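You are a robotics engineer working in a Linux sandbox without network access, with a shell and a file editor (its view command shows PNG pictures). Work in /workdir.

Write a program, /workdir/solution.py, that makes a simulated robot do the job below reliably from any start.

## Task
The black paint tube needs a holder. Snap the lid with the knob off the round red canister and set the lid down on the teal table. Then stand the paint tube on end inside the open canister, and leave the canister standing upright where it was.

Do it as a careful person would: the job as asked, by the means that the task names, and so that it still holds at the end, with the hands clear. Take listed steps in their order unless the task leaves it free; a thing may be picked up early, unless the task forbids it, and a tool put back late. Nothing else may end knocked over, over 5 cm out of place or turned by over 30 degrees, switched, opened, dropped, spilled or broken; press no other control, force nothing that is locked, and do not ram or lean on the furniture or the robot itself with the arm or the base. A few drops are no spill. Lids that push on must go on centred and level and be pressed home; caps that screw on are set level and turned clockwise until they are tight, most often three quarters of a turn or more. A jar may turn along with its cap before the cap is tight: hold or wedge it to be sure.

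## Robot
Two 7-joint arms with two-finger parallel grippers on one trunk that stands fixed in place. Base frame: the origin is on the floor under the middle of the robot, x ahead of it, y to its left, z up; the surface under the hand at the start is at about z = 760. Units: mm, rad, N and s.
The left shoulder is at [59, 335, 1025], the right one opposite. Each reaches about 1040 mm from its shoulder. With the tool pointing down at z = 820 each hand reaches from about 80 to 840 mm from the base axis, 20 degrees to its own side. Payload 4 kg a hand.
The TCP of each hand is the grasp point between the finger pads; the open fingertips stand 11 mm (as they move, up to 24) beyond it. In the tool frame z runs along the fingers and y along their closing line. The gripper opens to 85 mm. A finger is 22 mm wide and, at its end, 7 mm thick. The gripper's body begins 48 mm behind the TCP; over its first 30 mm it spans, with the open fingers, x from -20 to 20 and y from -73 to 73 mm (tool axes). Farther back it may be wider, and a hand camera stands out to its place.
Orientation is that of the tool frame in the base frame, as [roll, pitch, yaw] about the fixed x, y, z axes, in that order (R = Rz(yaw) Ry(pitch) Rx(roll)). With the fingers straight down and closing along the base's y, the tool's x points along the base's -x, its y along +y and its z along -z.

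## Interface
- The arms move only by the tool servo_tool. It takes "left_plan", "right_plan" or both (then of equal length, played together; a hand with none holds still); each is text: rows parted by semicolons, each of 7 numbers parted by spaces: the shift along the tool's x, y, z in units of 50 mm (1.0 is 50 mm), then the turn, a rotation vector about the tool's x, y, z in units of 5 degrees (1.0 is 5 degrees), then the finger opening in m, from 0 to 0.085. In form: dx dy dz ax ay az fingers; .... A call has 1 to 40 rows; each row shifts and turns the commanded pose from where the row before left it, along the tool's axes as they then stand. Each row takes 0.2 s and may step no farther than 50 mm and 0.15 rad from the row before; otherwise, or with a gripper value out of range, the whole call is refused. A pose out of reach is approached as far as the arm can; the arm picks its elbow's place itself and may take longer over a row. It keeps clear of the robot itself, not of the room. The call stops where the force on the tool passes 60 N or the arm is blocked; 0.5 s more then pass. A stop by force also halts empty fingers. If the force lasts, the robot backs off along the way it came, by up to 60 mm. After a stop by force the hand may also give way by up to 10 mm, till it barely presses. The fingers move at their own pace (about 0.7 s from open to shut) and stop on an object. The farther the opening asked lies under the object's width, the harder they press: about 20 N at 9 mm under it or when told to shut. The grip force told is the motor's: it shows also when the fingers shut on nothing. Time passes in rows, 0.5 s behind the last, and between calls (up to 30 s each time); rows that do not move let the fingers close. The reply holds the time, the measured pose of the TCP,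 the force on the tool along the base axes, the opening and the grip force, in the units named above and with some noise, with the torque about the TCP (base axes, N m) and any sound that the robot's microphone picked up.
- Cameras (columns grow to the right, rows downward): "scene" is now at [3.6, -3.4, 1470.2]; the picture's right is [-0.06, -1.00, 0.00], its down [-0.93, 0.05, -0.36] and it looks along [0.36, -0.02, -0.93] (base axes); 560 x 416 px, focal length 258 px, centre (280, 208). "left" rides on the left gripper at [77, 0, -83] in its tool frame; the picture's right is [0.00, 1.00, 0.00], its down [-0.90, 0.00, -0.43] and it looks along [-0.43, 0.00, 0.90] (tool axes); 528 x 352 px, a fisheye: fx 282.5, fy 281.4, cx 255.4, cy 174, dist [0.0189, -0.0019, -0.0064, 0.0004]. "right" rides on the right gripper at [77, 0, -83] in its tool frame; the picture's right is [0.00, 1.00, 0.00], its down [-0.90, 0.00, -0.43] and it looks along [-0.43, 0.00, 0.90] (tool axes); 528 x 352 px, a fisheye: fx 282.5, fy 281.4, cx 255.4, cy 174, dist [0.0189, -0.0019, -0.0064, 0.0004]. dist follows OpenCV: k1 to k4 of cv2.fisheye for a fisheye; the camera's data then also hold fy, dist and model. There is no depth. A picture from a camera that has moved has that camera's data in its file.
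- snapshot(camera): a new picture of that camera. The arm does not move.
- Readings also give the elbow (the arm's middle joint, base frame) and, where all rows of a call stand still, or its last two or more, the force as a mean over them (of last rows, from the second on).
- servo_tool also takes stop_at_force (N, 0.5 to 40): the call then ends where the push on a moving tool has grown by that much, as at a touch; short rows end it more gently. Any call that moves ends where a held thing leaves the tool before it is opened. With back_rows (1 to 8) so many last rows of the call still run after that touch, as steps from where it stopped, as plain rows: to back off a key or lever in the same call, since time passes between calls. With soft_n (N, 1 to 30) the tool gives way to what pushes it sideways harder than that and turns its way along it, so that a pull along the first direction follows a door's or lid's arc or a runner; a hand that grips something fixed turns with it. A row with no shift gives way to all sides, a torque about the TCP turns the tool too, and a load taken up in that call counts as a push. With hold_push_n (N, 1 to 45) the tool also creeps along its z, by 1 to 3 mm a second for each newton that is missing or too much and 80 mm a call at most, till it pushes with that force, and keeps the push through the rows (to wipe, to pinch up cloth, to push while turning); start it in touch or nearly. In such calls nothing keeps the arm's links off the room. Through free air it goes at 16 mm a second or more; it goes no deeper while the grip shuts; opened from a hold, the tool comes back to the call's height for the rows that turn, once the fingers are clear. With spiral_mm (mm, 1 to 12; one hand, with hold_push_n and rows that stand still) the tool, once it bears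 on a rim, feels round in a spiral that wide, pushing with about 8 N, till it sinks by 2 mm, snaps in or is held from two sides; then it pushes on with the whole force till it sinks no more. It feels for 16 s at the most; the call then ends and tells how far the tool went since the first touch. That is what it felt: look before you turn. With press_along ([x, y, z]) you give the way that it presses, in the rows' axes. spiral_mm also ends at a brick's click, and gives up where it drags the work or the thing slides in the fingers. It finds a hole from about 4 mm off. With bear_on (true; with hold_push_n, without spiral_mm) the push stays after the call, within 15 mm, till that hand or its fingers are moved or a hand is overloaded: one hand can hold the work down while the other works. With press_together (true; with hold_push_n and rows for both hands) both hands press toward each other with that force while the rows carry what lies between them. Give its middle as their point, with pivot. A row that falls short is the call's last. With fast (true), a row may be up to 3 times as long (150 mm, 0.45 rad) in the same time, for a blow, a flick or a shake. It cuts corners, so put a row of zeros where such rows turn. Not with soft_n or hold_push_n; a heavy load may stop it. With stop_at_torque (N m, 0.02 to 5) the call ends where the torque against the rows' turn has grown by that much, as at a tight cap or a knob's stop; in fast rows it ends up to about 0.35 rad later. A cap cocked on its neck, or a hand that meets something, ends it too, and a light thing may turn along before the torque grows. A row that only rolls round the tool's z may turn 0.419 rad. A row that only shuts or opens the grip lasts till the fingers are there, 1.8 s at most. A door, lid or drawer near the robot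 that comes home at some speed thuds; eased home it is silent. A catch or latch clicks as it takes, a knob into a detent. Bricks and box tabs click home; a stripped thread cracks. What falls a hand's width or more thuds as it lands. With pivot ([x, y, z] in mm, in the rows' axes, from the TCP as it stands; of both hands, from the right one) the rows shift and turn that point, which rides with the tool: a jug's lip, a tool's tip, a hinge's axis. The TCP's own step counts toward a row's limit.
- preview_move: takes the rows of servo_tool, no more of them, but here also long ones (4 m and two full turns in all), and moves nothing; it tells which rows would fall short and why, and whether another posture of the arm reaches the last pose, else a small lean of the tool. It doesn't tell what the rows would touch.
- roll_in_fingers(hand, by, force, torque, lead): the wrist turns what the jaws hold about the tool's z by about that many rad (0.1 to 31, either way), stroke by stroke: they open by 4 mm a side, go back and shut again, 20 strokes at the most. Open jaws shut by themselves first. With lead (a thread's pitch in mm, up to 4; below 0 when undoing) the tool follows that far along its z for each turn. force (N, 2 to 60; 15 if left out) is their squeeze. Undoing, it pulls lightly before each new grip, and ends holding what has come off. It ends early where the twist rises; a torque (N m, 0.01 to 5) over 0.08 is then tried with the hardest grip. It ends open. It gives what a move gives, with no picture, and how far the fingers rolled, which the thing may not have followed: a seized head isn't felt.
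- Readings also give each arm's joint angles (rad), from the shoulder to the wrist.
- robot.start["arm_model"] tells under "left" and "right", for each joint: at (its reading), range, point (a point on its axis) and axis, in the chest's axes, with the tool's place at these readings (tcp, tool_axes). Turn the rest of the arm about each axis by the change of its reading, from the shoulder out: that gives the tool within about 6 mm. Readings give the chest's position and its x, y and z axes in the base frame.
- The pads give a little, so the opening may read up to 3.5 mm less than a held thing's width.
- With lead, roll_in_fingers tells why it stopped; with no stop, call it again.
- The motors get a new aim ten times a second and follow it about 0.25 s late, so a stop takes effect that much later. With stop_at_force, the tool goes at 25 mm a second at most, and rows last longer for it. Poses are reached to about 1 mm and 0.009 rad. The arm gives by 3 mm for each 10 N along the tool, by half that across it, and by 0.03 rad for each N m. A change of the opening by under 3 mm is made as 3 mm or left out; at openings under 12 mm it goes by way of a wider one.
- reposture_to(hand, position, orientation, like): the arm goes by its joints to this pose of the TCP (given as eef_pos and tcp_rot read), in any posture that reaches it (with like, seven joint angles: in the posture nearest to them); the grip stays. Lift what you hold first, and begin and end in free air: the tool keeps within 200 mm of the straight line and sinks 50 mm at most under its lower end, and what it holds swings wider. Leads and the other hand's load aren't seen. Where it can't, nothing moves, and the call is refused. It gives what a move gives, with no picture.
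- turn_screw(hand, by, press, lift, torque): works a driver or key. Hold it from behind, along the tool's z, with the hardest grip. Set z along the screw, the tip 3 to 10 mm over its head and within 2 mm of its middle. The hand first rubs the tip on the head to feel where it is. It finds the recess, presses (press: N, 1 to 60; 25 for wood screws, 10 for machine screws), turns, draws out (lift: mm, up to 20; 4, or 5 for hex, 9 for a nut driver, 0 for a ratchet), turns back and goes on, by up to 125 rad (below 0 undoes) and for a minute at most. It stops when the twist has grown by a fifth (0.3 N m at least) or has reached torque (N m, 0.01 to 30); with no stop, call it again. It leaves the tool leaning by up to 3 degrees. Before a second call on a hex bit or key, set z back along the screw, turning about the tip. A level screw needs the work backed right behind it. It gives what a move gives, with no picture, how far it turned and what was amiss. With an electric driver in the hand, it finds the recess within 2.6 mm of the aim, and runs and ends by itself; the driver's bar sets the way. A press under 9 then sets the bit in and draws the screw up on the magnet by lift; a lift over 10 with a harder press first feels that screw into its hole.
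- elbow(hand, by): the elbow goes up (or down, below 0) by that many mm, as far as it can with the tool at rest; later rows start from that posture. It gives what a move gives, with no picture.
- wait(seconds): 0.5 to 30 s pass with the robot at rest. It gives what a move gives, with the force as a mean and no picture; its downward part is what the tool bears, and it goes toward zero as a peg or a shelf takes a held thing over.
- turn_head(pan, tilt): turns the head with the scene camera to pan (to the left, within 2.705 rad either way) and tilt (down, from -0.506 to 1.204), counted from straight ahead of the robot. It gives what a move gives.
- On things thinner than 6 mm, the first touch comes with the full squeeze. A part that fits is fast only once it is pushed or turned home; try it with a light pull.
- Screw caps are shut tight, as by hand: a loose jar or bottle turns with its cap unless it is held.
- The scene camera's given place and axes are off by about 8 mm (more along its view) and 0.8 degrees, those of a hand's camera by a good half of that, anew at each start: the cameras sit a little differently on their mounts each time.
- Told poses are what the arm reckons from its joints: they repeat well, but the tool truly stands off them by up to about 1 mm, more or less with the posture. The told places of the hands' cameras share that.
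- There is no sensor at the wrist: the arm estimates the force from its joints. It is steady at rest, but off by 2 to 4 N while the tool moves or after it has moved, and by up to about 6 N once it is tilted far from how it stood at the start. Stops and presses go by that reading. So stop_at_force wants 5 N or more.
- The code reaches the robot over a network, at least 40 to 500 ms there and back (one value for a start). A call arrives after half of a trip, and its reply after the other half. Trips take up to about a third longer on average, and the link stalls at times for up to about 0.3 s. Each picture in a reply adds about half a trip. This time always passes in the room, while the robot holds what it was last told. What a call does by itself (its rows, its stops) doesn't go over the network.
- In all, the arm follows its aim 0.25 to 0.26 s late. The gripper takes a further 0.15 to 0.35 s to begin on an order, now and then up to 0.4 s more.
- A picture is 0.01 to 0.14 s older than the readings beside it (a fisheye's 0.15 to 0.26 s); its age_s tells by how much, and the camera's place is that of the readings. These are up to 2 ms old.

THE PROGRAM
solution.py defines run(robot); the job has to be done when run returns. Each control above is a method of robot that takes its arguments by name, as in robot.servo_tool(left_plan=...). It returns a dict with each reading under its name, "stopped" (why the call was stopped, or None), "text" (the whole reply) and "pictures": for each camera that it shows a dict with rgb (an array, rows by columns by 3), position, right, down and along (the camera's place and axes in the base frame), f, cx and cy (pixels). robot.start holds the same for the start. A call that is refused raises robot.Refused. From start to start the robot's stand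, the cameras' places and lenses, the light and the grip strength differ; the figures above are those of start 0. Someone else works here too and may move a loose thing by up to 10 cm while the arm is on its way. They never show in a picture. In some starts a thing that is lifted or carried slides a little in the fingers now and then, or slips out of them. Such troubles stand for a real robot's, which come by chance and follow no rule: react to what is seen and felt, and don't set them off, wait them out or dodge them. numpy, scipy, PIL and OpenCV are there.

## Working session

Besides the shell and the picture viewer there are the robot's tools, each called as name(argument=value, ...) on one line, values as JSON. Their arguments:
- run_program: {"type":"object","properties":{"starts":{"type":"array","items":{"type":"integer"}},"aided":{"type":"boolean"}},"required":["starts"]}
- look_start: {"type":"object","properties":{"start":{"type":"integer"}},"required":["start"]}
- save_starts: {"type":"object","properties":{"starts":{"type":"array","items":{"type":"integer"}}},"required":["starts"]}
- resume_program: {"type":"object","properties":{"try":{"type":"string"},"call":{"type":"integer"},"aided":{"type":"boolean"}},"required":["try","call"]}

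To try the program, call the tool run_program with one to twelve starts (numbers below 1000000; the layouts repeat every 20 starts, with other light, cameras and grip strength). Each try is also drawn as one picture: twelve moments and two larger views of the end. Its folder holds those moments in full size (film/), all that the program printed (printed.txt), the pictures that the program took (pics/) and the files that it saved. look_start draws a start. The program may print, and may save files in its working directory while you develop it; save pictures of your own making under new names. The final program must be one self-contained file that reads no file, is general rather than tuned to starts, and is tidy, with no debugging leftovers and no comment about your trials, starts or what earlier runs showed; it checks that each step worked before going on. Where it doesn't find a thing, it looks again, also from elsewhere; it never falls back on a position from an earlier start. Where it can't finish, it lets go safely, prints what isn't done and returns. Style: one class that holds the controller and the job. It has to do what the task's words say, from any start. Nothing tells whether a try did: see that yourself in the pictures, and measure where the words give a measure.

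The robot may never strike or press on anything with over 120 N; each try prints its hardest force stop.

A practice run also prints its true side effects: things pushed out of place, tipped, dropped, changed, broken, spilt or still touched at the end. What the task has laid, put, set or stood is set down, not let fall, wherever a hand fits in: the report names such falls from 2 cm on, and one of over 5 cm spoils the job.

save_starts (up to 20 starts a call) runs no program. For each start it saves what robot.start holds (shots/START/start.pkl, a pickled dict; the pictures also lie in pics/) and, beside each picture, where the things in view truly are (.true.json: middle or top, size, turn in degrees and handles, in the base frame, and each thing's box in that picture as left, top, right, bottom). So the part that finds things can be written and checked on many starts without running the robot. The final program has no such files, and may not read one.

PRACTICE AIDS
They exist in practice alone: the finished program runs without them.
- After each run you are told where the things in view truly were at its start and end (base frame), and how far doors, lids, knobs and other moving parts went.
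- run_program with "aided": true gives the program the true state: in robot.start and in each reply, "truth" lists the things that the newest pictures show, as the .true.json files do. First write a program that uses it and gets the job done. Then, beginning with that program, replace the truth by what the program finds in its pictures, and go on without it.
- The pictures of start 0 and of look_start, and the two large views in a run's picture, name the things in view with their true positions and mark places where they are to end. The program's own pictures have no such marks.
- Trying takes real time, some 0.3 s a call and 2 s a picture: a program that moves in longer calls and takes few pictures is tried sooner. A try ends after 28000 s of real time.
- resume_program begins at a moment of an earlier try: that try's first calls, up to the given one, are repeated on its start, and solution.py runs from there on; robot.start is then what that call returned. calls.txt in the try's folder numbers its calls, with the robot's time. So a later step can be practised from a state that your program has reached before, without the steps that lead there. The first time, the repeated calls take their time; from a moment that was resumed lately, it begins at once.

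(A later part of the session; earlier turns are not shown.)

run_program(starts=[110,111,112,113,114,115,116,117,118,119,120,121])

```text
start 110: the program ran to its end; ended at 79 s after 57 calls; force stops 0; side effects: none; picture: runs/043_start110/film.png
truly, at the start (base frame, mm): canister middle [370.0, 110.0, 800.0], turned 90.0 degrees; paint tube middle [329.0, -140.0, 775.0], turned 160.0 degrees; box lid middle [570.0, 350.0, 857.0], turned 102.0 degrees; lid middle [370.0, 110.0, 848.0], turned 90.0 degrees; stapler arm middle [370.0, 331.0, 801.0], turned to -0.0 degrees (shut 0.0, open 9.0); craft kit in cellophane middle [535.0, -81.0, 765.0], turned 66.0 degrees; gift box middle [570.0, 350.0, 808.0], turned 102.0 degrees; stapler middle [370.0, 330.0, 776.0], turned 110.0 degrees; craft kit in cellophane middle [554.0, -208.0, 768.0], turned 68.0 degrees; disc sander plug middle [432.0, 600.0, 845.0], turned 90.0 degrees; craft kit in cellophane middle [691.0, -127.0, 771.0], turned 66.0 degrees
truly, at the end (base frame, mm): canister middle [369.0, 108.0, 800.0], turned 91.0 degrees; paint tube middle [368.0, 112.0, 833.0], turned -128.0 degrees; oval tin top [369.0, 108.0, 764.0], turned 91.0 degrees; stapler arm middle [370.0, 331.0, 801.0], turned to -0.0 degrees (shut 0.0, open 9.0); lid middle [543.0, 159.0, 782.0], turned 91.0 degrees; stapler middle [370.0, 330.0, 776.0], turned 110.0 degrees; box lid middle [570.0, 350.0, 857.0], turned 102.0 degrees; gift box middle [570.0, 350.0, 808.0], turned 102.0 degrees; paper gift bag middle [461.0, -514.0, 874.0]; paper gift bag middle [558.0, -507.0, 874.0]; paper gift bag middle [484.0, -648.0, 874.0]; craft kit in cellophane middle [535.0, -81.0, 765.0], turned 66.0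 degrees; paper gift bag middle [558.0, -640.0, 874.0]; paper gift bag middle [637.0, -509.0, 874.0]; disc sander plug middle [432.0, 600.0, 845.0], turned 90.0 degrees
truly, parts that move: stapler arm turns from 0 (shut) to 9 (open) degrees: -0 at the start, -0 to -0 on the way, -0 at the end
Done: the lid lies on the table and the paint tube stands in the canister.

start 111: the program ran to its end; ended at 87 s after 57 calls; force stops 0; side effects: none; picture: runs/043_start111/film.png
truly, at the start (base frame, mm): canister middle [320.0, 110.0, 800.0], turned 90.0 degrees; paint tube middle [279.0, -140.0, 775.0], turned 160.0 degrees; box lid middle [520.0, 350.0, 857.0], turned 102.0 degrees; gift box middle [520.0, 350.0, 808.0], turned 102.0 degrees; stapler arm middle [320.0, 331.0, 801.0], turned to -0.0 degrees (shut 0.0, open 9.0); lid middle [320.0, 110.0, 848.0], turned 90.0 degrees; stapler middle [320.0, 330.0, 776.0], turned 110.0 degrees; disc sander plug middle [382.0, 600.0, 845.0], turned 90.0 degrees; craft kit in cellophane middle [485.0, -81.0, 765.0], turned 66.0 degrees; craft kit in cellophane middle [504.0, -208.0, 768.0], turned 68.0 degrees; disc sander cord middle [543.0, 572.0, 768.0]; craft kit in cellophane middle [641.0, -127.0, 771.0], turned 66.0 degrees
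truly, at the end (base frame, mm): canister middle [320.0, 110.0, 800.0], turned 90.0 degrees; paint tube middle [317.0, 112.0, 833.0], turned -117.0 degrees; oval tin top [320.0, 110.0, 764.0], turned 90.0 degrees; stapler arm middle [320.0, 331.0, 801.0], turned to -0.0 degrees (shut 0.0, open 9.0); lid middle [501.0, 156.0, 782.0], turned 90.0 degrees; stapler middle [320.0, 330.0, 776.0], turned 110.0 degrees; box lid middle [520.0, 350.0, 857.0], turned 102.0 degrees; gift box middle [520.0, 350.0, 808.0], turned 102.0 degrees; paper gift bag middle [411.0, -514.0, 874.0]; paper gift bag middle [508.0, -507.0, 874.0]; paper gift bag middle [434.0, -648.0, 874.0]; paper gift bag middle [587.0, -509.0, 874.0]; paper gift bag middle [508.0, -640.0, 874.0]; craft kit in cellophane middle [485.0, -81.0, 765.0], turned 66.0 degrees; disc sander plug middle [382.0, 600.0, 845.0], turned 90.0 degrees; paper gift bag middle [583.0, -643.0, 874.0]
truly, parts that move: stapler arm turns from 0 (shut) to 9 (open) degrees: -0 at the start, -0 to -0 on the way, -0 at the end
Done: the lid lies on the table and the paint tube stands in the canister.

start 112: the program ran to its end; ended at 80 s after 57 calls; force stops 0; side effects: none; picture: runs/043_start112/film.png
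truly, at the start (base frame, mm): canister middle [420.0, 110.0, 800.0], turned 90.0 degrees; paint tube middle [379.0, -140.0, 775.0], turned 160.0 degrees; stapler arm middle [420.0, 331.0, 801.0], turned to -0.0 degrees (shut 0.0, open 9.0); box lid middle [620.0, 350.0, 857.0], turned 102.0 degrees; lid middle [420.0, 110.0, 848.0], turned 90.0 degrees; stapler middle [420.0, 330.0, 776.0], turned 110.0 degrees; gift box middle [620.0, 350.0, 808.0], turned 102.0 degrees; disc sander plug middle [482.0, 600.0, 845.0], turned 90.0 degrees; craft kit in cellophane middle [585.0, -81.0, 765.0], turned 66.0 degrees; craft kit in cellophane middle [604.0, -208.0, 768.0], turned 68.0 degrees; disc sander cord middle [643.0, 572.0, 768.0]
truly, at the end (base frame, mm): canister middle [420.0, 110.0, 800.0], turned 90.0 degrees; paint tube middle [418.0, 113.0, 833.0], turned -118.0 degrees; oval tin top [420.0, 110.0, 764.0], turned 90.0 degrees; stapler arm middle [420.0, 331.0, 801.0], turned to -0.0 degrees (shut 0.0, open 9.0); lid middle [589.0, 164.0, 782.0], turned 90.0 degrees; stapler middle [420.0, 330.0, 776.0], turned 110.0 degrees; box lid middle [620.0, 350.0, 857.0], turned 102.0 degrees; gift box middle [620.0, 350.0, 808.0], turned 102.0 degrees; paper gift bag middle [511.0, -514.0, 874.0]; craft kit in cellophane middle [585.0, -81.0, 765.0], turned 66.0 degrees; paper gift bag middle [608.0, -507.0, 874.0]; paper gift bag middle [534.0, -648.0, 874.0]; disc sander plug middle [482.0, 600.0, 845.0], turned 90.0 degrees; paper gift bag middle [608.0, -640.0, 874.0]
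truly, parts that move: stapler arm turns from 0 (shut) to 9 (open) degrees: -0 at the start, -0 to -0 on the way, -0 at the end
Done: the lid lies on the table and the paint tube stands in the canister.

start 113: the program ran to its end; ended at 80 s after 57 calls; force stops 0; side effects: none; picture: runs/043_start113/film.png
truly, at the start (base frame, mm): canister middle [370.0, 110.0, 800.0], turned 90.0 degrees; paint tube middle [329.0, -140.0, 775.0], turned 160.0 degrees; box lid middle [570.0, 350.0, 857.0], turned 102.0 degrees; lid middle [370.0, 110.0, 848.0], turned 90.0 degrees; stapler arm middle [370.0, 331.0, 801.0], turned to -0.0 degrees (shut 0.0, open 9.0); gift box middle [570.0, 350.0, 808.0], turned 102.0 degrees; craft kit in cellophane middle [535.0, -81.0, 765.0], turned 66.0 degrees; stapler middle [370.0, 330.0, 776.0], turned 110.0 degrees; craft kit in cellophane middle [554.0, -208.0, 768.0], turned 68.0 degrees; disc sander plug middle [432.0, 600.0, 845.0], turned 90.0 degrees; craft kit in cellophane middle [691.0, -127.0, 771.0], turned 66.0 degrees; craft kit in cellophane middle [677.0, -270.0, 773.0], turned 75.0 degrees
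truly, at the end (base frame, mm): canister middle [370.0, 109.0, 800.0], turned 90.0 degrees; paint tube middle [368.0, 110.0, 833.0], turned -123.0 degrees; oval tin top [370.0, 109.0, 764.0], turned 90.0 degrees; stapler arm middle [370.0, 331.0, 801.0], turned to -0.0 degrees (shut 0.0, open 9.0); lid middle [544.0, 159.0, 782.0], turned 90.0 degrees; stapler middle [370.0, 330.0, 776.0], turned 110.0 degrees; box lid middle [570.0, 350.0, 857.0], turned 102.0 degrees; gift box middle [570.0, 350.0, 808.0], turned 102.0 degrees; paper gift bag middle [461.0, -514.0, 874.0]; paper gift bag middle [558.0, -507.0, 874.0]; paper gift bag middle [484.0, -648.0, 874.0]; craft kit in cellophane middle [535.0, -81.0, 765.0], turned 66.0 degrees; paper gift bag middle [558.0, -640.0, 874.0]; paper gift bag middle [637.0, -509.0, 874.0]; disc sander plug middle [432.0, 600.0, 845.0], turned 90.0 degrees
truly, parts that move: stapler arm turns from 0 (shut) to 9 (open) degrees: -0 at the start, -0 to -0 on the way, -0 at the end
Done: the lid lies on the table and the paint tube stands in the canister.

start 114: the program ran to its end; ended at 99 s after 57 calls; force stops 0; side effects: none; picture: runs/043_start114/film.png
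truly, at the start (base frame, mm): canister middle [320.0, 110.0, 800.0], turned 90.0 degrees; paint tube middle [279.0, -140.0, 775.0], turned 160.0 degrees; box lid middle [520.0, 350.0, 857.0], turned 102.0 degrees; gift box middle [520.0, 350.0, 808.0], turned 102.0 degrees; stapler arm middle [319.0, 331.0, 801.0], turned to -0.0 degrees (shut 0.0, open 9.0); craft kit in cellophane middle [485.0, -81.0, 765.0], turned 66.0 degrees; stapler middle [320.0, 330.0, 776.0], turned 110.0 degrees; lid middle [320.0, 110.0, 848.0], turned 90.0 degrees; disc sander plug middle [382.0, 600.0, 845.0], turned 90.0 degrees; craft kit in cellophane middle [504.0, -208.0, 768.0], turned 68.0 degrees; disc sander cord middle [543.0, 572.0, 768.0]; craft kit in cellophane middle [641.0, -127.0, 771.0], turned 66.0 degrees
truly, at the end (base frame, mm): canister middle [319.0, 110.0, 800.0], turned 89.0 degrees; paint tube middle [319.0, 114.0, 833.0], turned -113.0 degrees; oval tin top [319.0, 110.0, 764.0], turned 89.0 degrees; stapler arm middle [319.0, 331.0, 801.0], turned to -0.0 degrees (shut 0.0, open 9.0); lid middle [489.0, 164.0, 782.0], turned 89.0 degrees; stapler middle [320.0, 330.0, 776.0], turned 110.0 degrees; box lid middle [520.0, 350.0, 857.0], turned 102.0 degrees; gift box middle [520.0, 350.0, 808.0], turned 102.0 degrees; paper gift bag middle [412.0, -514.0, 874.0]; paper gift bag middle [508.0, -506.0, 874.0]; paper gift bag middle [434.0, -647.0, 874.0]; paper gift bag middle [587.0, -508.0, 874.0]; paper gift bag middle [508.0, -639.0, 874.0]; craft kit in cellophane middle [485.0, -81.0, 765.0], turned 66.0 degrees; disc sander plug middle [382.0, 600.0, 845.0], turned 90.0 degrees; paper gift bag middle [583.0, -643.0, 874.0]
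truly, parts that move: stapler arm turns from 0 (shut) to 9 (open) degrees: -0 at the start, -0 to -0 on the way, -0 at the end
Done: the lid lies on the table and the paint tube stands in the canister.

start 115: the program ran to its end; ended at 83 s after 57 calls; force stops 0; side effects: none; picture: runs/043_start115/film.png
truly, at the start (base frame, mm): canister middle [370.0, 110.0, 800.0], turned 90.0 degrees; paint tube middle [329.0, -140.0, 775.0], turned 160.0 degrees; lid middle [370.0, 110.0, 848.0], turned 90.0 degrees; box lid middle [570.0, 350.0, 857.0], turned 102.0 degrees; stapler arm middle [369.0, 331.0, 801.0], turned to -0.0 degrees (shut 0.0, open 9.0); craft kit in cellophane middle [535.0, -81.0, 765.0], turned 66.0 degrees; stapler middle [370.0, 330.0, 776.0], turned 110.0 degrees; craft kit in cellophane middle [554.0, -208.0, 768.0], turned 68.0 degrees; gift box middle [570.0, 350.0, 808.0], turned 102.0 degrees; paper gift bag middle [462.0, -514.0, 874.0]; paper gift bag middle [558.0, -506.0, 874.0]; craft kit in cellophane middle [691.0, -127.0, 771.0], turned 66.0 degrees; craft kit in cellophane middle [677.0, -270.0, 773.0], turned 75.0 degrees
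truly, at the end (base frame, mm): canister middle [370.0, 110.0, 800.0], turned 90.0 degrees; paint tube middle [369.0, 111.0, 833.0], turned -120.0 degrees; oval tin top [370.0, 110.0, 764.0], turned 90.0 degrees; stapler arm middle [369.0, 331.0, 801.0], turned to -0.0 degrees (shut 0.0, open 9.0); lid middle [544.0, 163.0, 782.0], turned 90.0 degrees; stapler middle [370.0, 330.0, 776.0], turned 110.0 degrees; box lid middle [570.0, 350.0, 857.0], turned 102.0 degrees; gift box middle [570.0, 350.0, 808.0], turned 102.0 degrees; paper gift bag middle [462.0, -514.0, 874.0]; paper gift bag middle [558.0, -506.0, 874.0]; paper gift bag middle [484.0, -647.0, 874.0]; craft kit in cellophane middle [535.0, -81.0, 765.0], turned 66.0 degrees; paper gift bag middle [558.0, -639.0, 874.0]; paper gift bag middle [637.0, -508.0, 874.0]; disc sander plug middle [432.0, 600.0, 845.0], turned 90.0 degrees
truly, parts that move: stapler arm turns from 0 (shut) to 9 (open) degrees: -0 at the start, -0 to -0 on the way, -0 at the end
Done: the lid lies on the table and the paint tube stands in the canister.

start 116: the program ran to its end; ended at 97 s after 57 calls; force stops 0; side effects: none; picture: runs/043_start116/film.png
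truly, at the start (base frame, mm): canister middle [320.0, 110.0, 800.0], turned 90.0 degrees; paint tube middle [279.0, -140.0, 775.0], turned 160.0 degrees; box lid middle [520.0, 350.0, 857.0], turned 102.0 degrees; craft kit in cellophane middle [485.0, -81.0, 765.0], turned 66.0 degrees; craft kit in cellophane middle [504.0, -208.0, 768.0], turned 68.0 degrees; gift box middle [520.0, 350.0, 808.0], turned 102.0 degrees; lid middle [320.0, 110.0, 848.0], turned 90.0 degrees; stapler arm middle [319.0, 331.0, 801.0], turned to -0.0 degrees (shut 0.0, open 9.0); craft kit in cellophane middle [641.0, -127.0, 771.0], turned 66.0 degrees; disc sander plug middle [382.0, 600.0, 845.0], turned 90.0 degrees; stapler middle [320.0, 330.0, 776.0], turned 110.0 degrees; craft kit in cellophane middle [627.0, -270.0, 773.0], turned 75.0 degrees; disc sander cord middle [543.0, 572.0, 768.0]; paper gift bag middle [508.0, -506.0, 874.0]; paper gift bag middle [412.0, -514.0, 874.0]
truly, at the end (base frame, mm): canister middle [319.0, 109.0, 800.0], turned 90.0 degrees; paint tube middle [318.0, 110.0, 833.0], turned -119.0 degrees; oval tin top [319.0, 109.0, 764.0], turned 90.0 degrees; stapler arm middle [319.0, 331.0, 801.0], turned to -0.0 degrees (shut 0.0, open 9.0); lid middle [495.0, 164.0, 782.0], turned 90.0 degrees; stapler middle [320.0, 330.0, 776.0], turned 110.0 degrees; box lid middle [520.0, 350.0, 857.0], turned 102.0 degrees; gift box middle [520.0, 350.0, 808.0], turned 102.0 degrees; paper gift bag middle [412.0, -514.0, 874.0]; paper gift bag middle [508.0, -506.0, 874.0]; paper gift bag middle [434.0, -647.0, 874.0]; paper gift bag middle [587.0, -508.0, 874.0]; paper gift bag middle [508.0, -639.0, 874.0]; craft kit in cellophane middle [485.0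, -81.0, 765.0], turned 66.0 degrees; disc sander plug middle [382.0, 600.0, 845.0], turned 90.0 degrees; paper gift bag middle [583.0, -643.0, 874.0]
truly, parts that move: stapler arm turns from 0 (shut) to 9 (open) degrees: -0 at the start, -0 to -0 on the way, -0 at the end
Done: the lid lies on the table and the paint tube stands in the canister.

start 117: the program ran to its end; ended at 100 s after 57 calls; force stops 0; side effects: none; picture: runs/043_start117/film.png
truly, at the start (base frame, mm): canister middle [320.0, 110.0, 800.0], turned 90.0 degrees; paint tube middle [279.0, -140.0, 775.0], turned 160.0 degrees; box lid middle [520.0, 350.0, 857.0], turned 102.0 degrees; gift box middle [520.0, 350.0, 808.0], turned 102.0 degrees; stapler arm middle [319.0, 331.0, 801.0], turned to -0.0 degrees (shut 0.0, open 9.0); stapler middle [320.0, 330.0, 776.0], turned 110.0 degrees; lid middle [320.0, 110.0, 848.0], turned 90.0 degrees; craft kit in cellophane middle [485.0, -81.0, 765.0], turned 66.0 degrees; disc sander plug middle [382.0, 600.0, 845.0], turned 90.0 degrees; craft kit in cellophane middle [504.0, -208.0, 768.0], turned 68.0 degrees; disc sander cord middle [543.0, 572.0, 768.0]; craft kit in cellophane middle [641.0, -127.0, 771.0], turned 66.0 degrees; craft kit in cellophane middle [627.0, -270.0, 773.0], turned 75.0 degrees
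truly, at the end (base frame, mm): canister middle [319.0, 110.0, 800.0], turned 89.0 degrees; paint tube middle [318.0, 114.0, 833.0], turned -114.0 degrees; oval tin top [319.0, 110.0, 764.0], turned 89.0 degrees; stapler arm middle [319.0, 331.0, 801.0], turned to -0.0 degrees (shut 0.0, open 9.0); lid middle [492.0, 160.0, 782.0], turned 89.0 degrees; stapler middle [320.0, 330.0, 776.0], turned 110.0 degrees; box lid middle [520.0, 350.0, 857.0], turned 102.0 degrees; gift box middle [520.0, 350.0, 808.0], turned 102.0 degrees; paper gift bag middle [412.0, -514.0, 874.0]; paper gift bag middle [508.0, -506.0, 874.0]; paper gift bag middle [434.0, -647.0, 874.0]; paper gift bag middle [587.0, -508.0, 874.0]; paper gift bag middle [508.0, -639.0, 874.0]; craft kit in cellophane middle [485.0, -81.0, 765.0], turned 66.0 degrees; disc sander plug middle [382.0, 600.0, 845.0], turned 90.0 degrees; paper gift bag middle [583.0, -643.0, 874.0]
truly, parts that move: stapler arm turns from 0 (shut) to 9 (open) degrees: -0 at the start, -0 to -0 on the way, -0 at the end
Done: the lid lies on the table and the paint tube stands in the canister.

start 118: the program ran to its end; ended at 122 s after 57 calls; force stops 0; side effects: none; picture: runs/043_start118/film.png
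truly, at the start (base frame, mm): canister middle [320.0, 110.0, 800.0], turned 90.0 degrees; paint tube middle [279.0, -140.0, 775.0], turned 160.0 degrees; box lid middle [520.0, 350.0, 857.0], turned 102.0 degrees; gift box middle [520.0, 350.0, 808.0], turned 102.0 degrees; craft kit in cellophane middle [485.0, -81.0, 765.0], turned 66.0 degrees; stapler arm middle [319.0, 331.0, 801.0], turned to -0.0 degrees (shut 0.0, open 9.0); craft kit in cellophane middle [504.0, -208.0, 768.0], turned 68.0 degrees; lid middle [320.0, 110.0, 848.0], turned 90.0 degrees; stapler middle [320.0, 330.0, 776.0], turned 110.0 degrees; disc sander plug middle [382.0, 600.0, 845.0], turned 90.0 degrees; craft kit in cellophane middle [641.0, -127.0, 771.0], turned 66.0 degrees; craft kit in cellophane middle [627.0, -270.0, 773.0], turned 75.0 degrees; disc sander cord middle [543.0, 572.0, 768.0]; paper gift bag middle [508.0, -506.0, 874.0]; paper gift bag middle [412.0, -514.0, 874.0]
truly, at the end (base frame, mm): canister middle [320.0, 110.0, 800.0], turned 90.0 degrees; paint tube middle [318.0, 113.0, 833.0], turned -122.0 degrees; oval tin top [320.0, 110.0, 764.0], turned 90.0 degrees; stapler arm middle [319.0, 331.0, 801.0], turned to -0.0 degrees (shut 0.0, open 9.0); lid middle [495.0, 156.0, 782.0], turned 90.0 degrees; stapler middle [320.0, 330.0, 776.0], turned 110.0 degrees; box lid middle [520.0, 350.0, 857.0], turned 102.0 degrees; gift box middle [520.0, 350.0, 808.0], turned 102.0 degrees; paper gift bag middle [412.0, -514.0, 874.0]; paper gift bag middle [508.0, -506.0, 874.0]; paper gift bag middle [434.0, -647.0, 874.0]; paper gift bag middle [587.0, -508.0, 874.0]; paper gift bag middle [508.0, -639.0, 874.0]; craft kit in cellophane middle [485.0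, -81.0, 765.0], turned 66.0 degrees; disc sander plug middle [382.0, 600.0, 845.0], turned 90.0 degrees; paper gift bag middle [583.0, -643.0, 874.0]
truly, parts that move: stapler arm turns from 0 (shut) to 9 (open) degrees: -0 at the start, -0 to -0 on the way, -0 at the end
Done: the lid lies on the table and the paint tube stands in the canister.

start 119: the program ran to its end; ended at 76 s after 57 calls; force stops 0; side effects: none; picture: runs/043_start119/film.png
truly, at the start (base frame, mm): canister middle [320.0, 110.0, 800.0], turned 90.0 degrees; paint tube middle [279.0, -140.0, 775.0], turned 160.0 degrees; box lid middle [520.0, 350.0, 857.0], turned 102.0 degrees; gift box middle [520.0, 350.0, 808.0], turned 102.0 degrees; craft kit in cellophane middle [485.0, -81.0, 765.0], turned 66.0 degrees; stapler arm middle [319.0, 331.0, 801.0], turned to -0.0 degrees (shut 0.0, open 9.0); craft kit in cellophane middle [504.0, -208.0, 768.0], turned 68.0 degrees; lid middle [320.0, 110.0, 848.0], turned 90.0 degrees; stapler middle [320.0, 330.0, 776.0], turned 110.0 degrees; disc sander plug middle [382.0, 600.0, 845.0], turned 90.0 degrees; disc sander cord middle [543.0, 572.0, 768.0]; craft kit in cellophane middle [641.0, -127.0, 771.0], turned 66.0 degrees; craft kit in cellophane middle [627.0, -270.0, 773.0], turned 75.0 degrees; paper gift bag middle [508.0, -506.0, 874.0]; paper gift bag middle [412.0, -514.0, 874.0]; kitchen scale middle [870.0, 280.0, 769.0], turned 94.0 degrees
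truly, at the end (base frame, mm): canister middle [320.0, 107.0, 800.0], turned 90.0 degrees; paint tube middle [320.0, 110.0, 833.0], turned -121.0 degrees; oval tin top [320.0, 107.0, 764.0], turned 90.0 degrees; stapler arm middle [319.0, 331.0, 801.0], turned to -0.0 degrees (shut 0.0, open 9.0); lid middle [492.0, 159.0, 782.0], turned 90.0 degrees; stapler middle [320.0, 330.0, 776.0], turned 110.0 degrees; box lid middle [520.0, 350.0, 857.0], turned 102.0 degrees; gift box middle [520.0, 350.0, 808.0], turned 102.0 degrees; paper gift bag middle [412.0, -514.0, 874.0]; paper gift bag middle [508.0, -506.0, 874.0]; paper gift bag middle [434.0, -647.0, 874.0]; paper gift bag middle [587.0, -508.0, 874.0]; paper gift bag middle [508.0, -639.0, 874.0]; craft kit in cellophane middle [485.0, -81.0, 765.0], turned 66.0 degrees; disc sander plug middle [382.0, 600.0, 845.0], turned 90.0 degrees; paper gift bag middle [583.0, -643.0, 874.0]
truly, parts that move: stapler arm turns from 0 (shut) to 9 (open) degrees: -0 at the start, -0 to -0 on the way, -0 at the end
Done: the lid lies on the table and the paint tube stands in the canister.

start 120: the program ran to its end; ended at 79 s after 57 calls; force stops 0; side effects: none; picture: runs/043_start120/film.png
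truly, at the start (base frame, mm): canister middle [370.0, 60.0, 800.0], turned 90.0 degrees; paint tube middle [329.0, -190.0, 775.0], turned 160.0 degrees; lid middle [370.0, 60.0, 848.0], turned 90.0 degrees; craft kit in cellophane middle [535.0, -131.0, 765.0], turned 66.0 degrees; box lid middle [570.0, 300.0, 857.0], turned 102.0 degrees; stapler arm middle [370.0, 281.0, 801.0], turned to -0.0 degrees (shut 0.0, open 9.0); craft kit in cellophane middle [554.0, -258.0, 768.0], turned 68.0 degrees; stapler middle [370.0, 280.0, 776.0], turned 110.0 degrees; gift box middle [570.0, 300.0, 808.0], turned 102.0 degrees; craft kit in cellophane middle [691.0, -177.0, 771.0], turned 66.0 degrees; craft kit in cellophane middle [677.0, -320.0, 773.0], turned 75.0 degrees; paper gift bag middle [558.0, -557.0, 874.0]; paper gift bag middle [461.0, -564.0, 874.0]; paper gift bag middle [637.0, -559.0, 874.0]; disc sander plug middle [432.0, 550.0, 845.0], turned 90.0 degrees
truly, at the end (base frame, mm): canister middle [370.0, 59.0, 800.0], turned 90.0 degrees; paint tube middle [369.0, 61.0, 833.0], turned -116.0 degrees; oval tin top [370.0, 59.0, 764.0], turned 90.0 degrees; stapler arm middle [370.0, 281.0, 801.0], turned to -0.0 degrees (shut 0.0, open 9.0); lid middle [548.0, 108.0, 782.0], turned 90.0 degrees; stapler middle [370.0, 280.0, 776.0], turned 110.0 degrees; box lid middle [570.0, 300.0, 857.0], turned 102.0 degrees; gift box middle [570.0, 300.0, 808.0], turned 102.0 degrees; paper gift bag middle [461.0, -564.0, 874.0]; paper gift bag middle [558.0, -557.0, 874.0]; craft kit in cellophane middle [535.0, -131.0, 765.0], turned 66.0 degrees; paper gift bag middle [484.0, -698.0, 874.0]; paper gift bag middle [637.0, -559.0, 874.0]; paper gift bag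 middle [558.0, -690.0, 874.0]
truly, parts that move: stapler arm turns from 0 (shut) to 9 (open) degrees: -0 at the start, -0 to -0 on the way, -0 at the end
Done: the lid lies on the table and the paint tube stands in the canister.

start 121: the program ran to its end; ended at 77 s after 57 calls; force stops 0; side effects: none; picture: runs/043_start121/film.png
truly, at the start (base frame, mm): canister middle [420.0, 110.0, 800.0], turned 90.0 degrees; paint tube middle [379.0, -140.0, 775.0], turned 160.0 degrees; oval tin top [420.0, 110.0, 764.0], turned 90.0 degrees; stapler arm middle [419.0, 331.0, 801.0], turned to -0.0 degrees (shut 0.0, open 9.0); box lid middle [620.0, 350.0, 857.0], turned 102.0 degrees; craft kit in cellophane middle [585.0, -81.0, 765.0], turned 66.0 degrees; lid middle [420.0, 110.0, 848.0], turned 90.0 degrees; craft kit in cellophane middle [604.0, -208.0, 768.0], turned 68.0 degrees; stapler middle [420.0, 330.0, 776.0], turned 110.0 degrees; gift box middle [620.0, 350.0, 808.0], turned 102.0 degrees; disc sander plug middle [482.0, 600.0, 845.0], turned 90.0 degrees; craft kit in cellophane middle [741.0, -127.0, 771.0], turned 66.0 degrees; craft kit in cellophane middle [727.0, -270.0, 773.0], turned 75.0 degrees; paper gift bag middle [512.0, -514.0, 874.0]; paper gift bag middle [608.0, -506.0, 874.0]; paper gift bag middle [687.0, -508.0, 874.0]
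truly, at the end (base frame, mm): canister middle [420.0, 109.0, 800.0], turned 90.0 degrees; paint tube middle [416.0, 111.0, 833.0], turned -125.0 degrees; oval tin top [420.0, 109.0, 764.0], turned 90.0 degrees; stapler arm middle [419.0, 331.0, 801.0], turned to -0.0 degrees (shut 0.0, open 9.0); lid middle [592.0, 160.0, 782.0], turned 90.0 degrees; stapler middle [420.0, 330.0, 776.0], turned 110.0 degrees; box lid middle [620.0, 350.0, 857.0], turned 102.0 degrees; gift box middle [620.0, 350.0, 808.0], turned 102.0 degrees; paper gift bag middle [512.0, -514.0, 874.0]; craft kit in cellophane middle [585.0, -81.0, 765.0], turned 66.0 degrees; paper gift bag middle [608.0, -506.0, 874.0]; paper gift bag middle [534.0, -647.0, 874.0]; paper gift bag middle [608.0, -639.0, 874.0]
truly, parts that move: stapler arm turns from 0 (shut) to 9 (open) degrees: -0 at the start, -0 to -0 on the way, -0 at the end
Done: the lid lies on the table and the paint tube stands in the canister.
```

run_program(starts=[103,19,21,35], aided=true)

```text
start 103: the program ran to its end; ended at 141 s after 87 calls; force stops 0; side effects: none; picture: runs/044_start103/film.png
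truly, at the start (base frame, mm): canister middle [320.0, 110.0, 800.0], turned 90.0 degrees; paint tube middle [279.0, -140.0, 775.0], turned 160.0 degrees; box lid middle [520.0, 350.0, 857.0], turned 102.0 degrees; gift box middle [520.0, 350.0, 808.0], turned 102.0 degrees; craft kit in cellophane middle [485.0, -81.0, 765.0], turned 66.0 degrees; stapler arm middle [319.0, 331.0, 801.0], turned to -0.0 degrees (shut 0.0, open 9.0); craft kit in cellophane middle [504.0, -208.0, 768.0], turned 68.0 degrees; lid middle [320.0, 110.0, 848.0], turned 90.0 degrees; stapler middle [320.0, 330.0, 776.0], turned 110.0 degrees; disc sander plug middle [382.0, 600.0, 845.0], turned 90.0 degrees; craft kit in cellophane middle [641.0, -127.0, 771.0], turned 66.0 degrees; disc sander cord middle [543.0, 572.0, 768.0]; craft kit in cellophane middle [627.0, -270.0, 773.0], turned 75.0 degrees; paper gift bag middle [508.0, -506.0, 874.0]; paper gift bag middle [412.0, -514.0, 874.0]
truly, at the end (base frame, mm): canister middle [320.0, 109.0, 800.0], turned 90.0 degrees; paint tube middle [319.0, 111.0, 833.0], turned -119.0 degrees; oval tin top [320.0, 109.0, 764.0], turned 90.0 degrees; lid middle [452.0, 156.0, 782.0], turned -52.0 degrees; stapler arm middle [319.0, 331.0, 801.0], turned to -0.0 degrees (shut 0.0, open 9.0); stapler middle [320.0, 330.0, 776.0], turned 110.0 degrees; box lid middle [520.0, 350.0, 857.0], turned 102.0 degrees; gift box middle [520.0, 350.0, 808.0], turned 102.0 degrees; paper gift bag middle [412.0, -514.0, 874.0]; paper gift bag middle [508.0, -506.0, 874.0]; paper gift bag middle [434.0, -647.0, 874.0]; paper gift bag middle [587.0, -508.0, 874.0]; paper gift bag middle [508.0, -639.0, 874.0]; craft kit in cellophane middle [485.0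, -81.0, 765.0], turned 66.0 degrees; disc sander plug middle [382.0, 600.0, 845.0], turned 90.0 degrees; paper gift bag middle [583.0, -643.0, 874.0]
truly, parts that move: stapler arm turns from 0 (shut) to 9 (open) degrees: -0 at the start, -0 to -0 on the way, -0 at the end
Setback: what the hand held has slipped out
Done: the lid lies on the table and the paint tube stands in the canister.

start 19: the program ran to its end; ended at 86 s after 57 calls; force stops 0; side effects: none; picture: runs/044_start19/film.png
truly, at the start (base frame, mm): canister middle [320.0, 110.0, 800.0], turned 90.0 degrees; paint tube middle [279.0, -140.0, 775.0], turned 160.0 degrees; lid middle [320.0, 110.0, 848.0], turned 90.0 degrees; box lid middle [520.0, 350.0, 857.0], turned 102.0 degrees; stapler arm middle [320.0, 331.0, 801.0], turned to -0.0 degrees (shut 0.0, open 9.0); craft kit in cellophane middle [485.0, -81.0, 765.0], turned 66.0 degrees; gift box middle [520.0, 350.0, 808.0], turned 102.0 degrees; craft kit in cellophane middle [504.0, -208.0, 768.0], turned 68.0 degrees; stapler middle [320.0, 330.0, 776.0], turned 110.0 degrees; craft kit in cellophane middle [641.0, -127.0, 771.0], turned 66.0 degrees; craft kit in cellophane middle [627.0, -270.0, 773.0], turned 75.0 degrees
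truly, at the end (base frame, mm): canister middle [320.0, 110.0, 800.0], turned 90.0 degrees; paint tube middle [319.0, 110.0, 833.0], turned -118.0 degrees; oval tin top [320.0, 110.0, 764.0], turned 90.0 degrees; stapler arm middle [320.0, 331.0, 801.0], turned to -0.0 degrees (shut 0.0, open 9.0); lid middle [494.0, 159.0, 782.0], turned 90.0 degrees; stapler middle [320.0, 330.0, 776.0], turned 110.0 degrees; box lid middle [520.0, 350.0, 857.0], turned 102.0 degrees; gift box middle [520.0, 350.0, 808.0], turned 102.0 degrees; paper gift bag middle [411.0, -514.0, 874.0]; paper gift bag middle [508.0, -507.0, 874.0]; paper gift bag middle [434.0, -648.0, 874.0]; paper gift bag middle [587.0, -509.0, 874.0]; paper gift bag middle [508.0, -640.0, 874.0]; craft kit in cellophane middle [485.0, -81.0, 765.0], turned 66.0 degrees; disc sander plug middle [382.0, 600.0, 845.0], turned 90.0 degrees; paper gift bag middle [583.0, -643.0, 874.0]
truly, parts that move: stapler arm turns from 0 (shut) to 9 (open) degrees: -0 at the start, -0 to -0 on the way, -0 at the end
Done: the lid lies on the table and the paint tube stands in the canister.

start 21: the program ran to its end; ended at 79 s after 57 calls; force stops 0; side effects: none; picture: runs/044_start21/film.png
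truly, at the start (base frame, mm): canister middle [420.0, 110.0, 800.0], turned 90.0 degrees; paint tube middle [379.0, -140.0, 775.0], turned 160.0 degrees; box lid middle [620.0, 350.0, 857.0], turned 102.0 degrees; stapler arm middle [419.0, 331.0, 801.0], turned to -0.0 degrees (shut 0.0, open 9.0); lid middle [420.0, 110.0, 848.0], turned 90.0 degrees; stapler middle [420.0, 330.0, 776.0], turned 110.0 degrees; gift box middle [620.0, 350.0, 808.0], turned 102.0 degrees; disc sander plug middle [482.0, 600.0, 845.0], turned 90.0 degrees; craft kit in cellophane middle [585.0, -81.0, 765.0], turned 66.0 degrees; craft kit in cellophane middle [604.0, -208.0, 768.0], turned 68.0 degrees
truly, at the end (base frame, mm): canister middle [420.0, 110.0, 800.0], turned 90.0 degrees; paint tube middle [417.0, 110.0, 833.0], turned -116.0 degrees; oval tin top [420.0, 110.0, 764.0], turned 90.0 degrees; stapler arm middle [419.0, 331.0, 801.0], turned to -0.0 degrees (shut 0.0, open 9.0); lid middle [596.0, 160.0, 782.0], turned 90.0 degrees; stapler middle [420.0, 330.0, 776.0], turned 110.0 degrees; box lid middle [620.0, 350.0, 857.0], turned 102.0 degrees; gift box middle [620.0, 350.0, 808.0], turned 102.0 degrees; paper gift bag middle [512.0, -514.0, 874.0]; craft kit in cellophane middle [585.0, -81.0, 765.0], turned 66.0 degrees; paper gift bag middle [608.0, -506.0, 874.0]; paper gift bag middle [534.0, -647.0, 874.0]; paper gift bag middle [608.0, -639.0, 874.0]
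truly, parts that move: stapler arm turns from 0 (shut) to 9 (open) degrees: -0 at the start, -0 to -0 on the way, -0 at the end
Done: the lid lies on the table and the paint tube stands in the canister.

start 35: the program ran to its end; ended at 131 s after 95 calls; force stops 0; side effects: gift box lid was pushed out of place; picture: runs/044_start35/film.png
truly, at the start (base frame, mm): canister middle [370.0, 110.0, 800.0], turned 90.0 degrees; paint tube middle [329.0, -140.0, 775.0], turned 160.0 degrees; box lid middle [570.0, 350.0, 857.0], turned 102.0 degrees; lid middle [370.0, 110.0, 848.0], turned 90.0 degrees; stapler arm middle [369.0, 331.0, 801.0], turned to -0.0 degrees (shut 0.0, open 9.0); gift box middle [570.0, 350.0, 808.0], turned 102.0 degrees; stapler middle [370.0, 330.0, 776.0], turned 110.0 degrees; craft kit in cellophane middle [535.0, -81.0, 765.0], turned 66.0 degrees; craft kit in cellophane middle [554.0, -208.0, 768.0], turned 68.0 degrees; disc sander plug middle [432.0, 600.0, 845.0], turned 90.0 degrees; paper gift bag middle [462.0, -514.0, 874.0]; paper gift bag middle [558.0, -506.0, 874.0]; craft kit in cellophane middle [691.0, -127.0, 771.0], turned 66.0 degrees; disc sander cord middle [593.0, 572.0, 768.0]; craft kit in cellophane middle [677.0, -270.0, 773.0], turned 75.0 degrees
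truly, at the end (base frame, mm): canister middle [370.0, 110.0, 800.0], turned 90.0 degrees; paint tube middle [368.0, 111.0, 833.0], turned -121.0 degrees; oval tin top [370.0, 110.0, 764.0], turned 90.0 degrees; lid middle [489.0, 156.0, 782.0], turned 100.0 degrees; stapler arm middle [369.0, 331.0, 801.0], turned to -0.0 degrees (shut 0.0, open 9.0); stapler middle [370.0, 330.0, 776.0], turned 110.0 degrees; box lid middle [576.0, 353.0, 872.0], turned 103.0 degrees; gift box middle [572.0, 350.0, 808.0], turned 103.0 degrees; paper gift bag middle [462.0, -514.0, 874.0]; paper gift bag middle [558.0, -506.0, 874.0]; paper gift bag middle [484.0, -647.0, 874.0]; craft kit in cellophane middle [535.0, -81.0, 765.0], turned 66.0 degrees; paper gift bag middle [558.0, -639.0, 874.0]; paper gift bag middle [637.0, -508.0, 874.0]; disc sander plug middle [432.0, 600.0, 845.0], turned 90.0 degrees
truly, parts that move: stapler arm turns from 0 (shut) to 9 (open) degrees: -0 at the start, -0 to -0 on the way, -0 at the end
Setback: what the hand held has slipped out
Setback: what the hand held has slipped out
Done: the lid lies on the table and the paint tube stands in the canister.
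```

View /workdir/runs/043_start118/film.png

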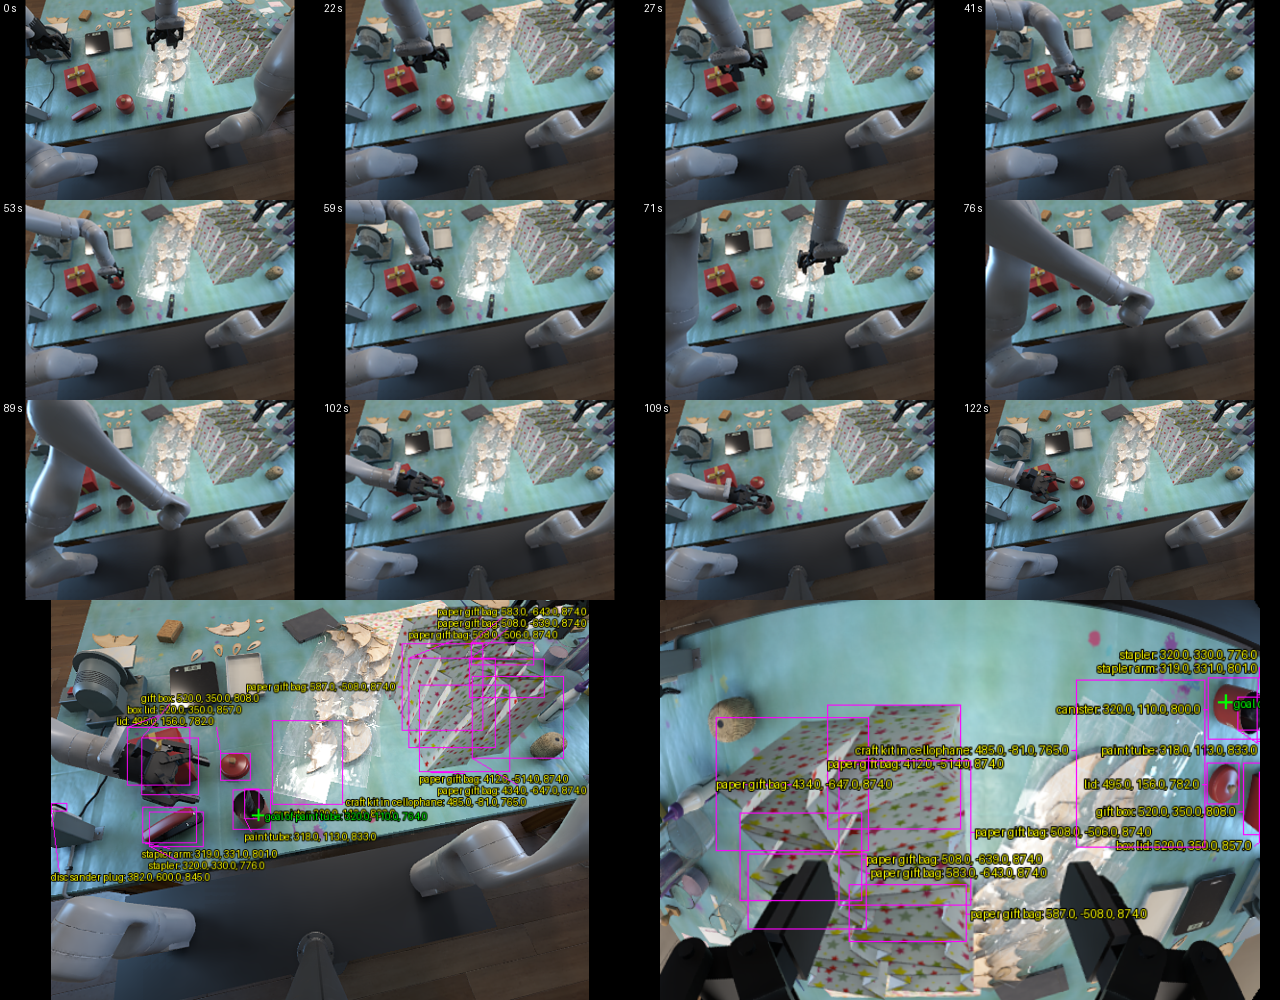

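```bash
cd /workdir && md5sum solution.py dev/job.py && ls runs/044_start35 runs/044_start35/film runs/044_start35/pics && cat runs/044_start35/printed.txt && cat runs/044_start35/calls.txt | cut -c1-220
```

```text
3a94995ce1040f9c15fb1ad77bfcc8ea  solution.py
3a94995ce1040f9c15fb1ad77bfcc8ea  dev/job.py
runs/044_start35:
calls.txt
film
film.png
pics
printed.txt
solution.py

runs/044_start35/film:
00_0s.png
01_17s.png
02_29s.png
03_40s.png
04_53s.png
05_65s.png
06_73s.png
07_85s.png
08_97s.png
09_108s.png
10_122s.png
11_131s.png

runs/044_start35/pics:
000_left.json
000_left.png
000_right.json
000_right.png
000_scene.json
000_scene.png
005_left.json
005_left.png
007_left.json
007_left.png
009_left.json
009_left.png
011_left.json
011_left.png
015_left.json
015_left.png
029_left.json
029_left.png
031_left.json
031_left.png
034_left.json
034_left.png
038_left.json
038_left.png
052_left.json
052_left.png
054_left.json
054_left.png
057_left.json
057_left.png
061_left.json
061_left.png
075_left.json
075_left.png
078_left.json
078_left.png
081_left.json
081_left.png
083_left.json
083_left.png
087_left.json
087_left.png
091_left.json
091_left.png
099_left.json
099_left.png
101_left.json
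101_left.png
105_left.json
105_left.png
109_left.json
109_left.png
115_left.json
115_left.png
Setback: what the hand held has slipped out
Setback: what the hand held has slipped out
Done: the lid lies on the table and the paint tube stands in the canister.
1 1.2 s servo_tool
2 4.1 s servo_tool
3 11.7 s reposture_to
4 11.8 s snapshot
5 12.7 s reposture_to
6 12.8 s snapshot
7 13.9 s reposture_to
8 14.0 s snapshot
9 15.4 s servo_tool
10 15.5 s snapshot
11 17.0 s servo_tool
12 19.6 s servo_tool
13 19.7 s snapshot
14 21.5 s servo_tool
15 23.1 s servo_tool
16 24.6 s servo_tool
17 26.2 s servo_tool
18 27.3 s wait
19 29.1 s servo_tool
20 30.4 s servo_tool
21 31.3 s servo_tool
22 33.1 s servo_tool
23 34.5 s reposture_to
24 34.6 s snapshot
25 36.3 s reposture_to
26 36.4 s snapshot
27 37.8 s servo_tool
28 38.8 s servo_tool
29 38.9 s snapshot
30 40.4 s servo_tool
31 43.0 s servo_tool
32 43.1 s snapshot
33 44.9 s servo_tool
34 48.1 s servo_tool
35 48.9 s servo_tool
36 50.3 s servo_tool
37 51.4 s wait
38 53.1 s servo_tool
39 54.3 s servo_tool
40 55.2 s servo_tool
41 57.2 s servo_tool
42 58.6 s reposture_to
43 58.6 s snapshot
44 60.5 s reposture_to
45 60.6 s snapshot
46 62.2 s servo_tool
47 63.3 s servo_tool
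48 63.4 s snapshot
49 64.9 s servo_tool
50 67.3 s servo_tool
51 67.4 s snapshot
52 69.5 s servo_tool
53 72.7 s servo_tool
54 74.0 s servo_tool
55 77.5 s servo_tool
56 80.3 s servo_tool
57 81.3 s wait
58 82.9 s servo_tool
59 84.5 s servo_tool
60 85.4 s servo_tool
61 86.4 s servo_tool
62 86.5 s snapshot
63 88.2 s servo_tool
64 89.8 s reposture_to
65 89.8 s snapshot
66 90.9 s reposture_to
67 90.9 s snapshot
68 94.6 s reposture_to
69 94.7 s snapshot
70 97.3 s servo_tool
71 98.5 s servo_tool
72 98.6 s snapshot
73 100.4 s servo_tool
74 103.0 s servo_tool
75 103.1 s snapshot
76 105.5 s servo_tool
77 106.9 s servo_tool
78 108.5 s servo_tool
79 114.4 s reposture_to
80 115.2 s servo_tool
81 115.2 s snapshot
82 116.5 s servo_tool
83 116.6 s snapshot
84 117.5 s servo_tool
85 121.7 s servo_tool
86 121.7 s snapshot
87 122.6 s servo_tool
88 124.5 s servo_tool
89 125.6 s wait
90 125.7 s snapshot
91 127.5 s servo_tool
92 128.7 s servo_tool
93 129.7 s servo_tool
94 131.1 s servo_tool
95 131.3 s snapshot
```

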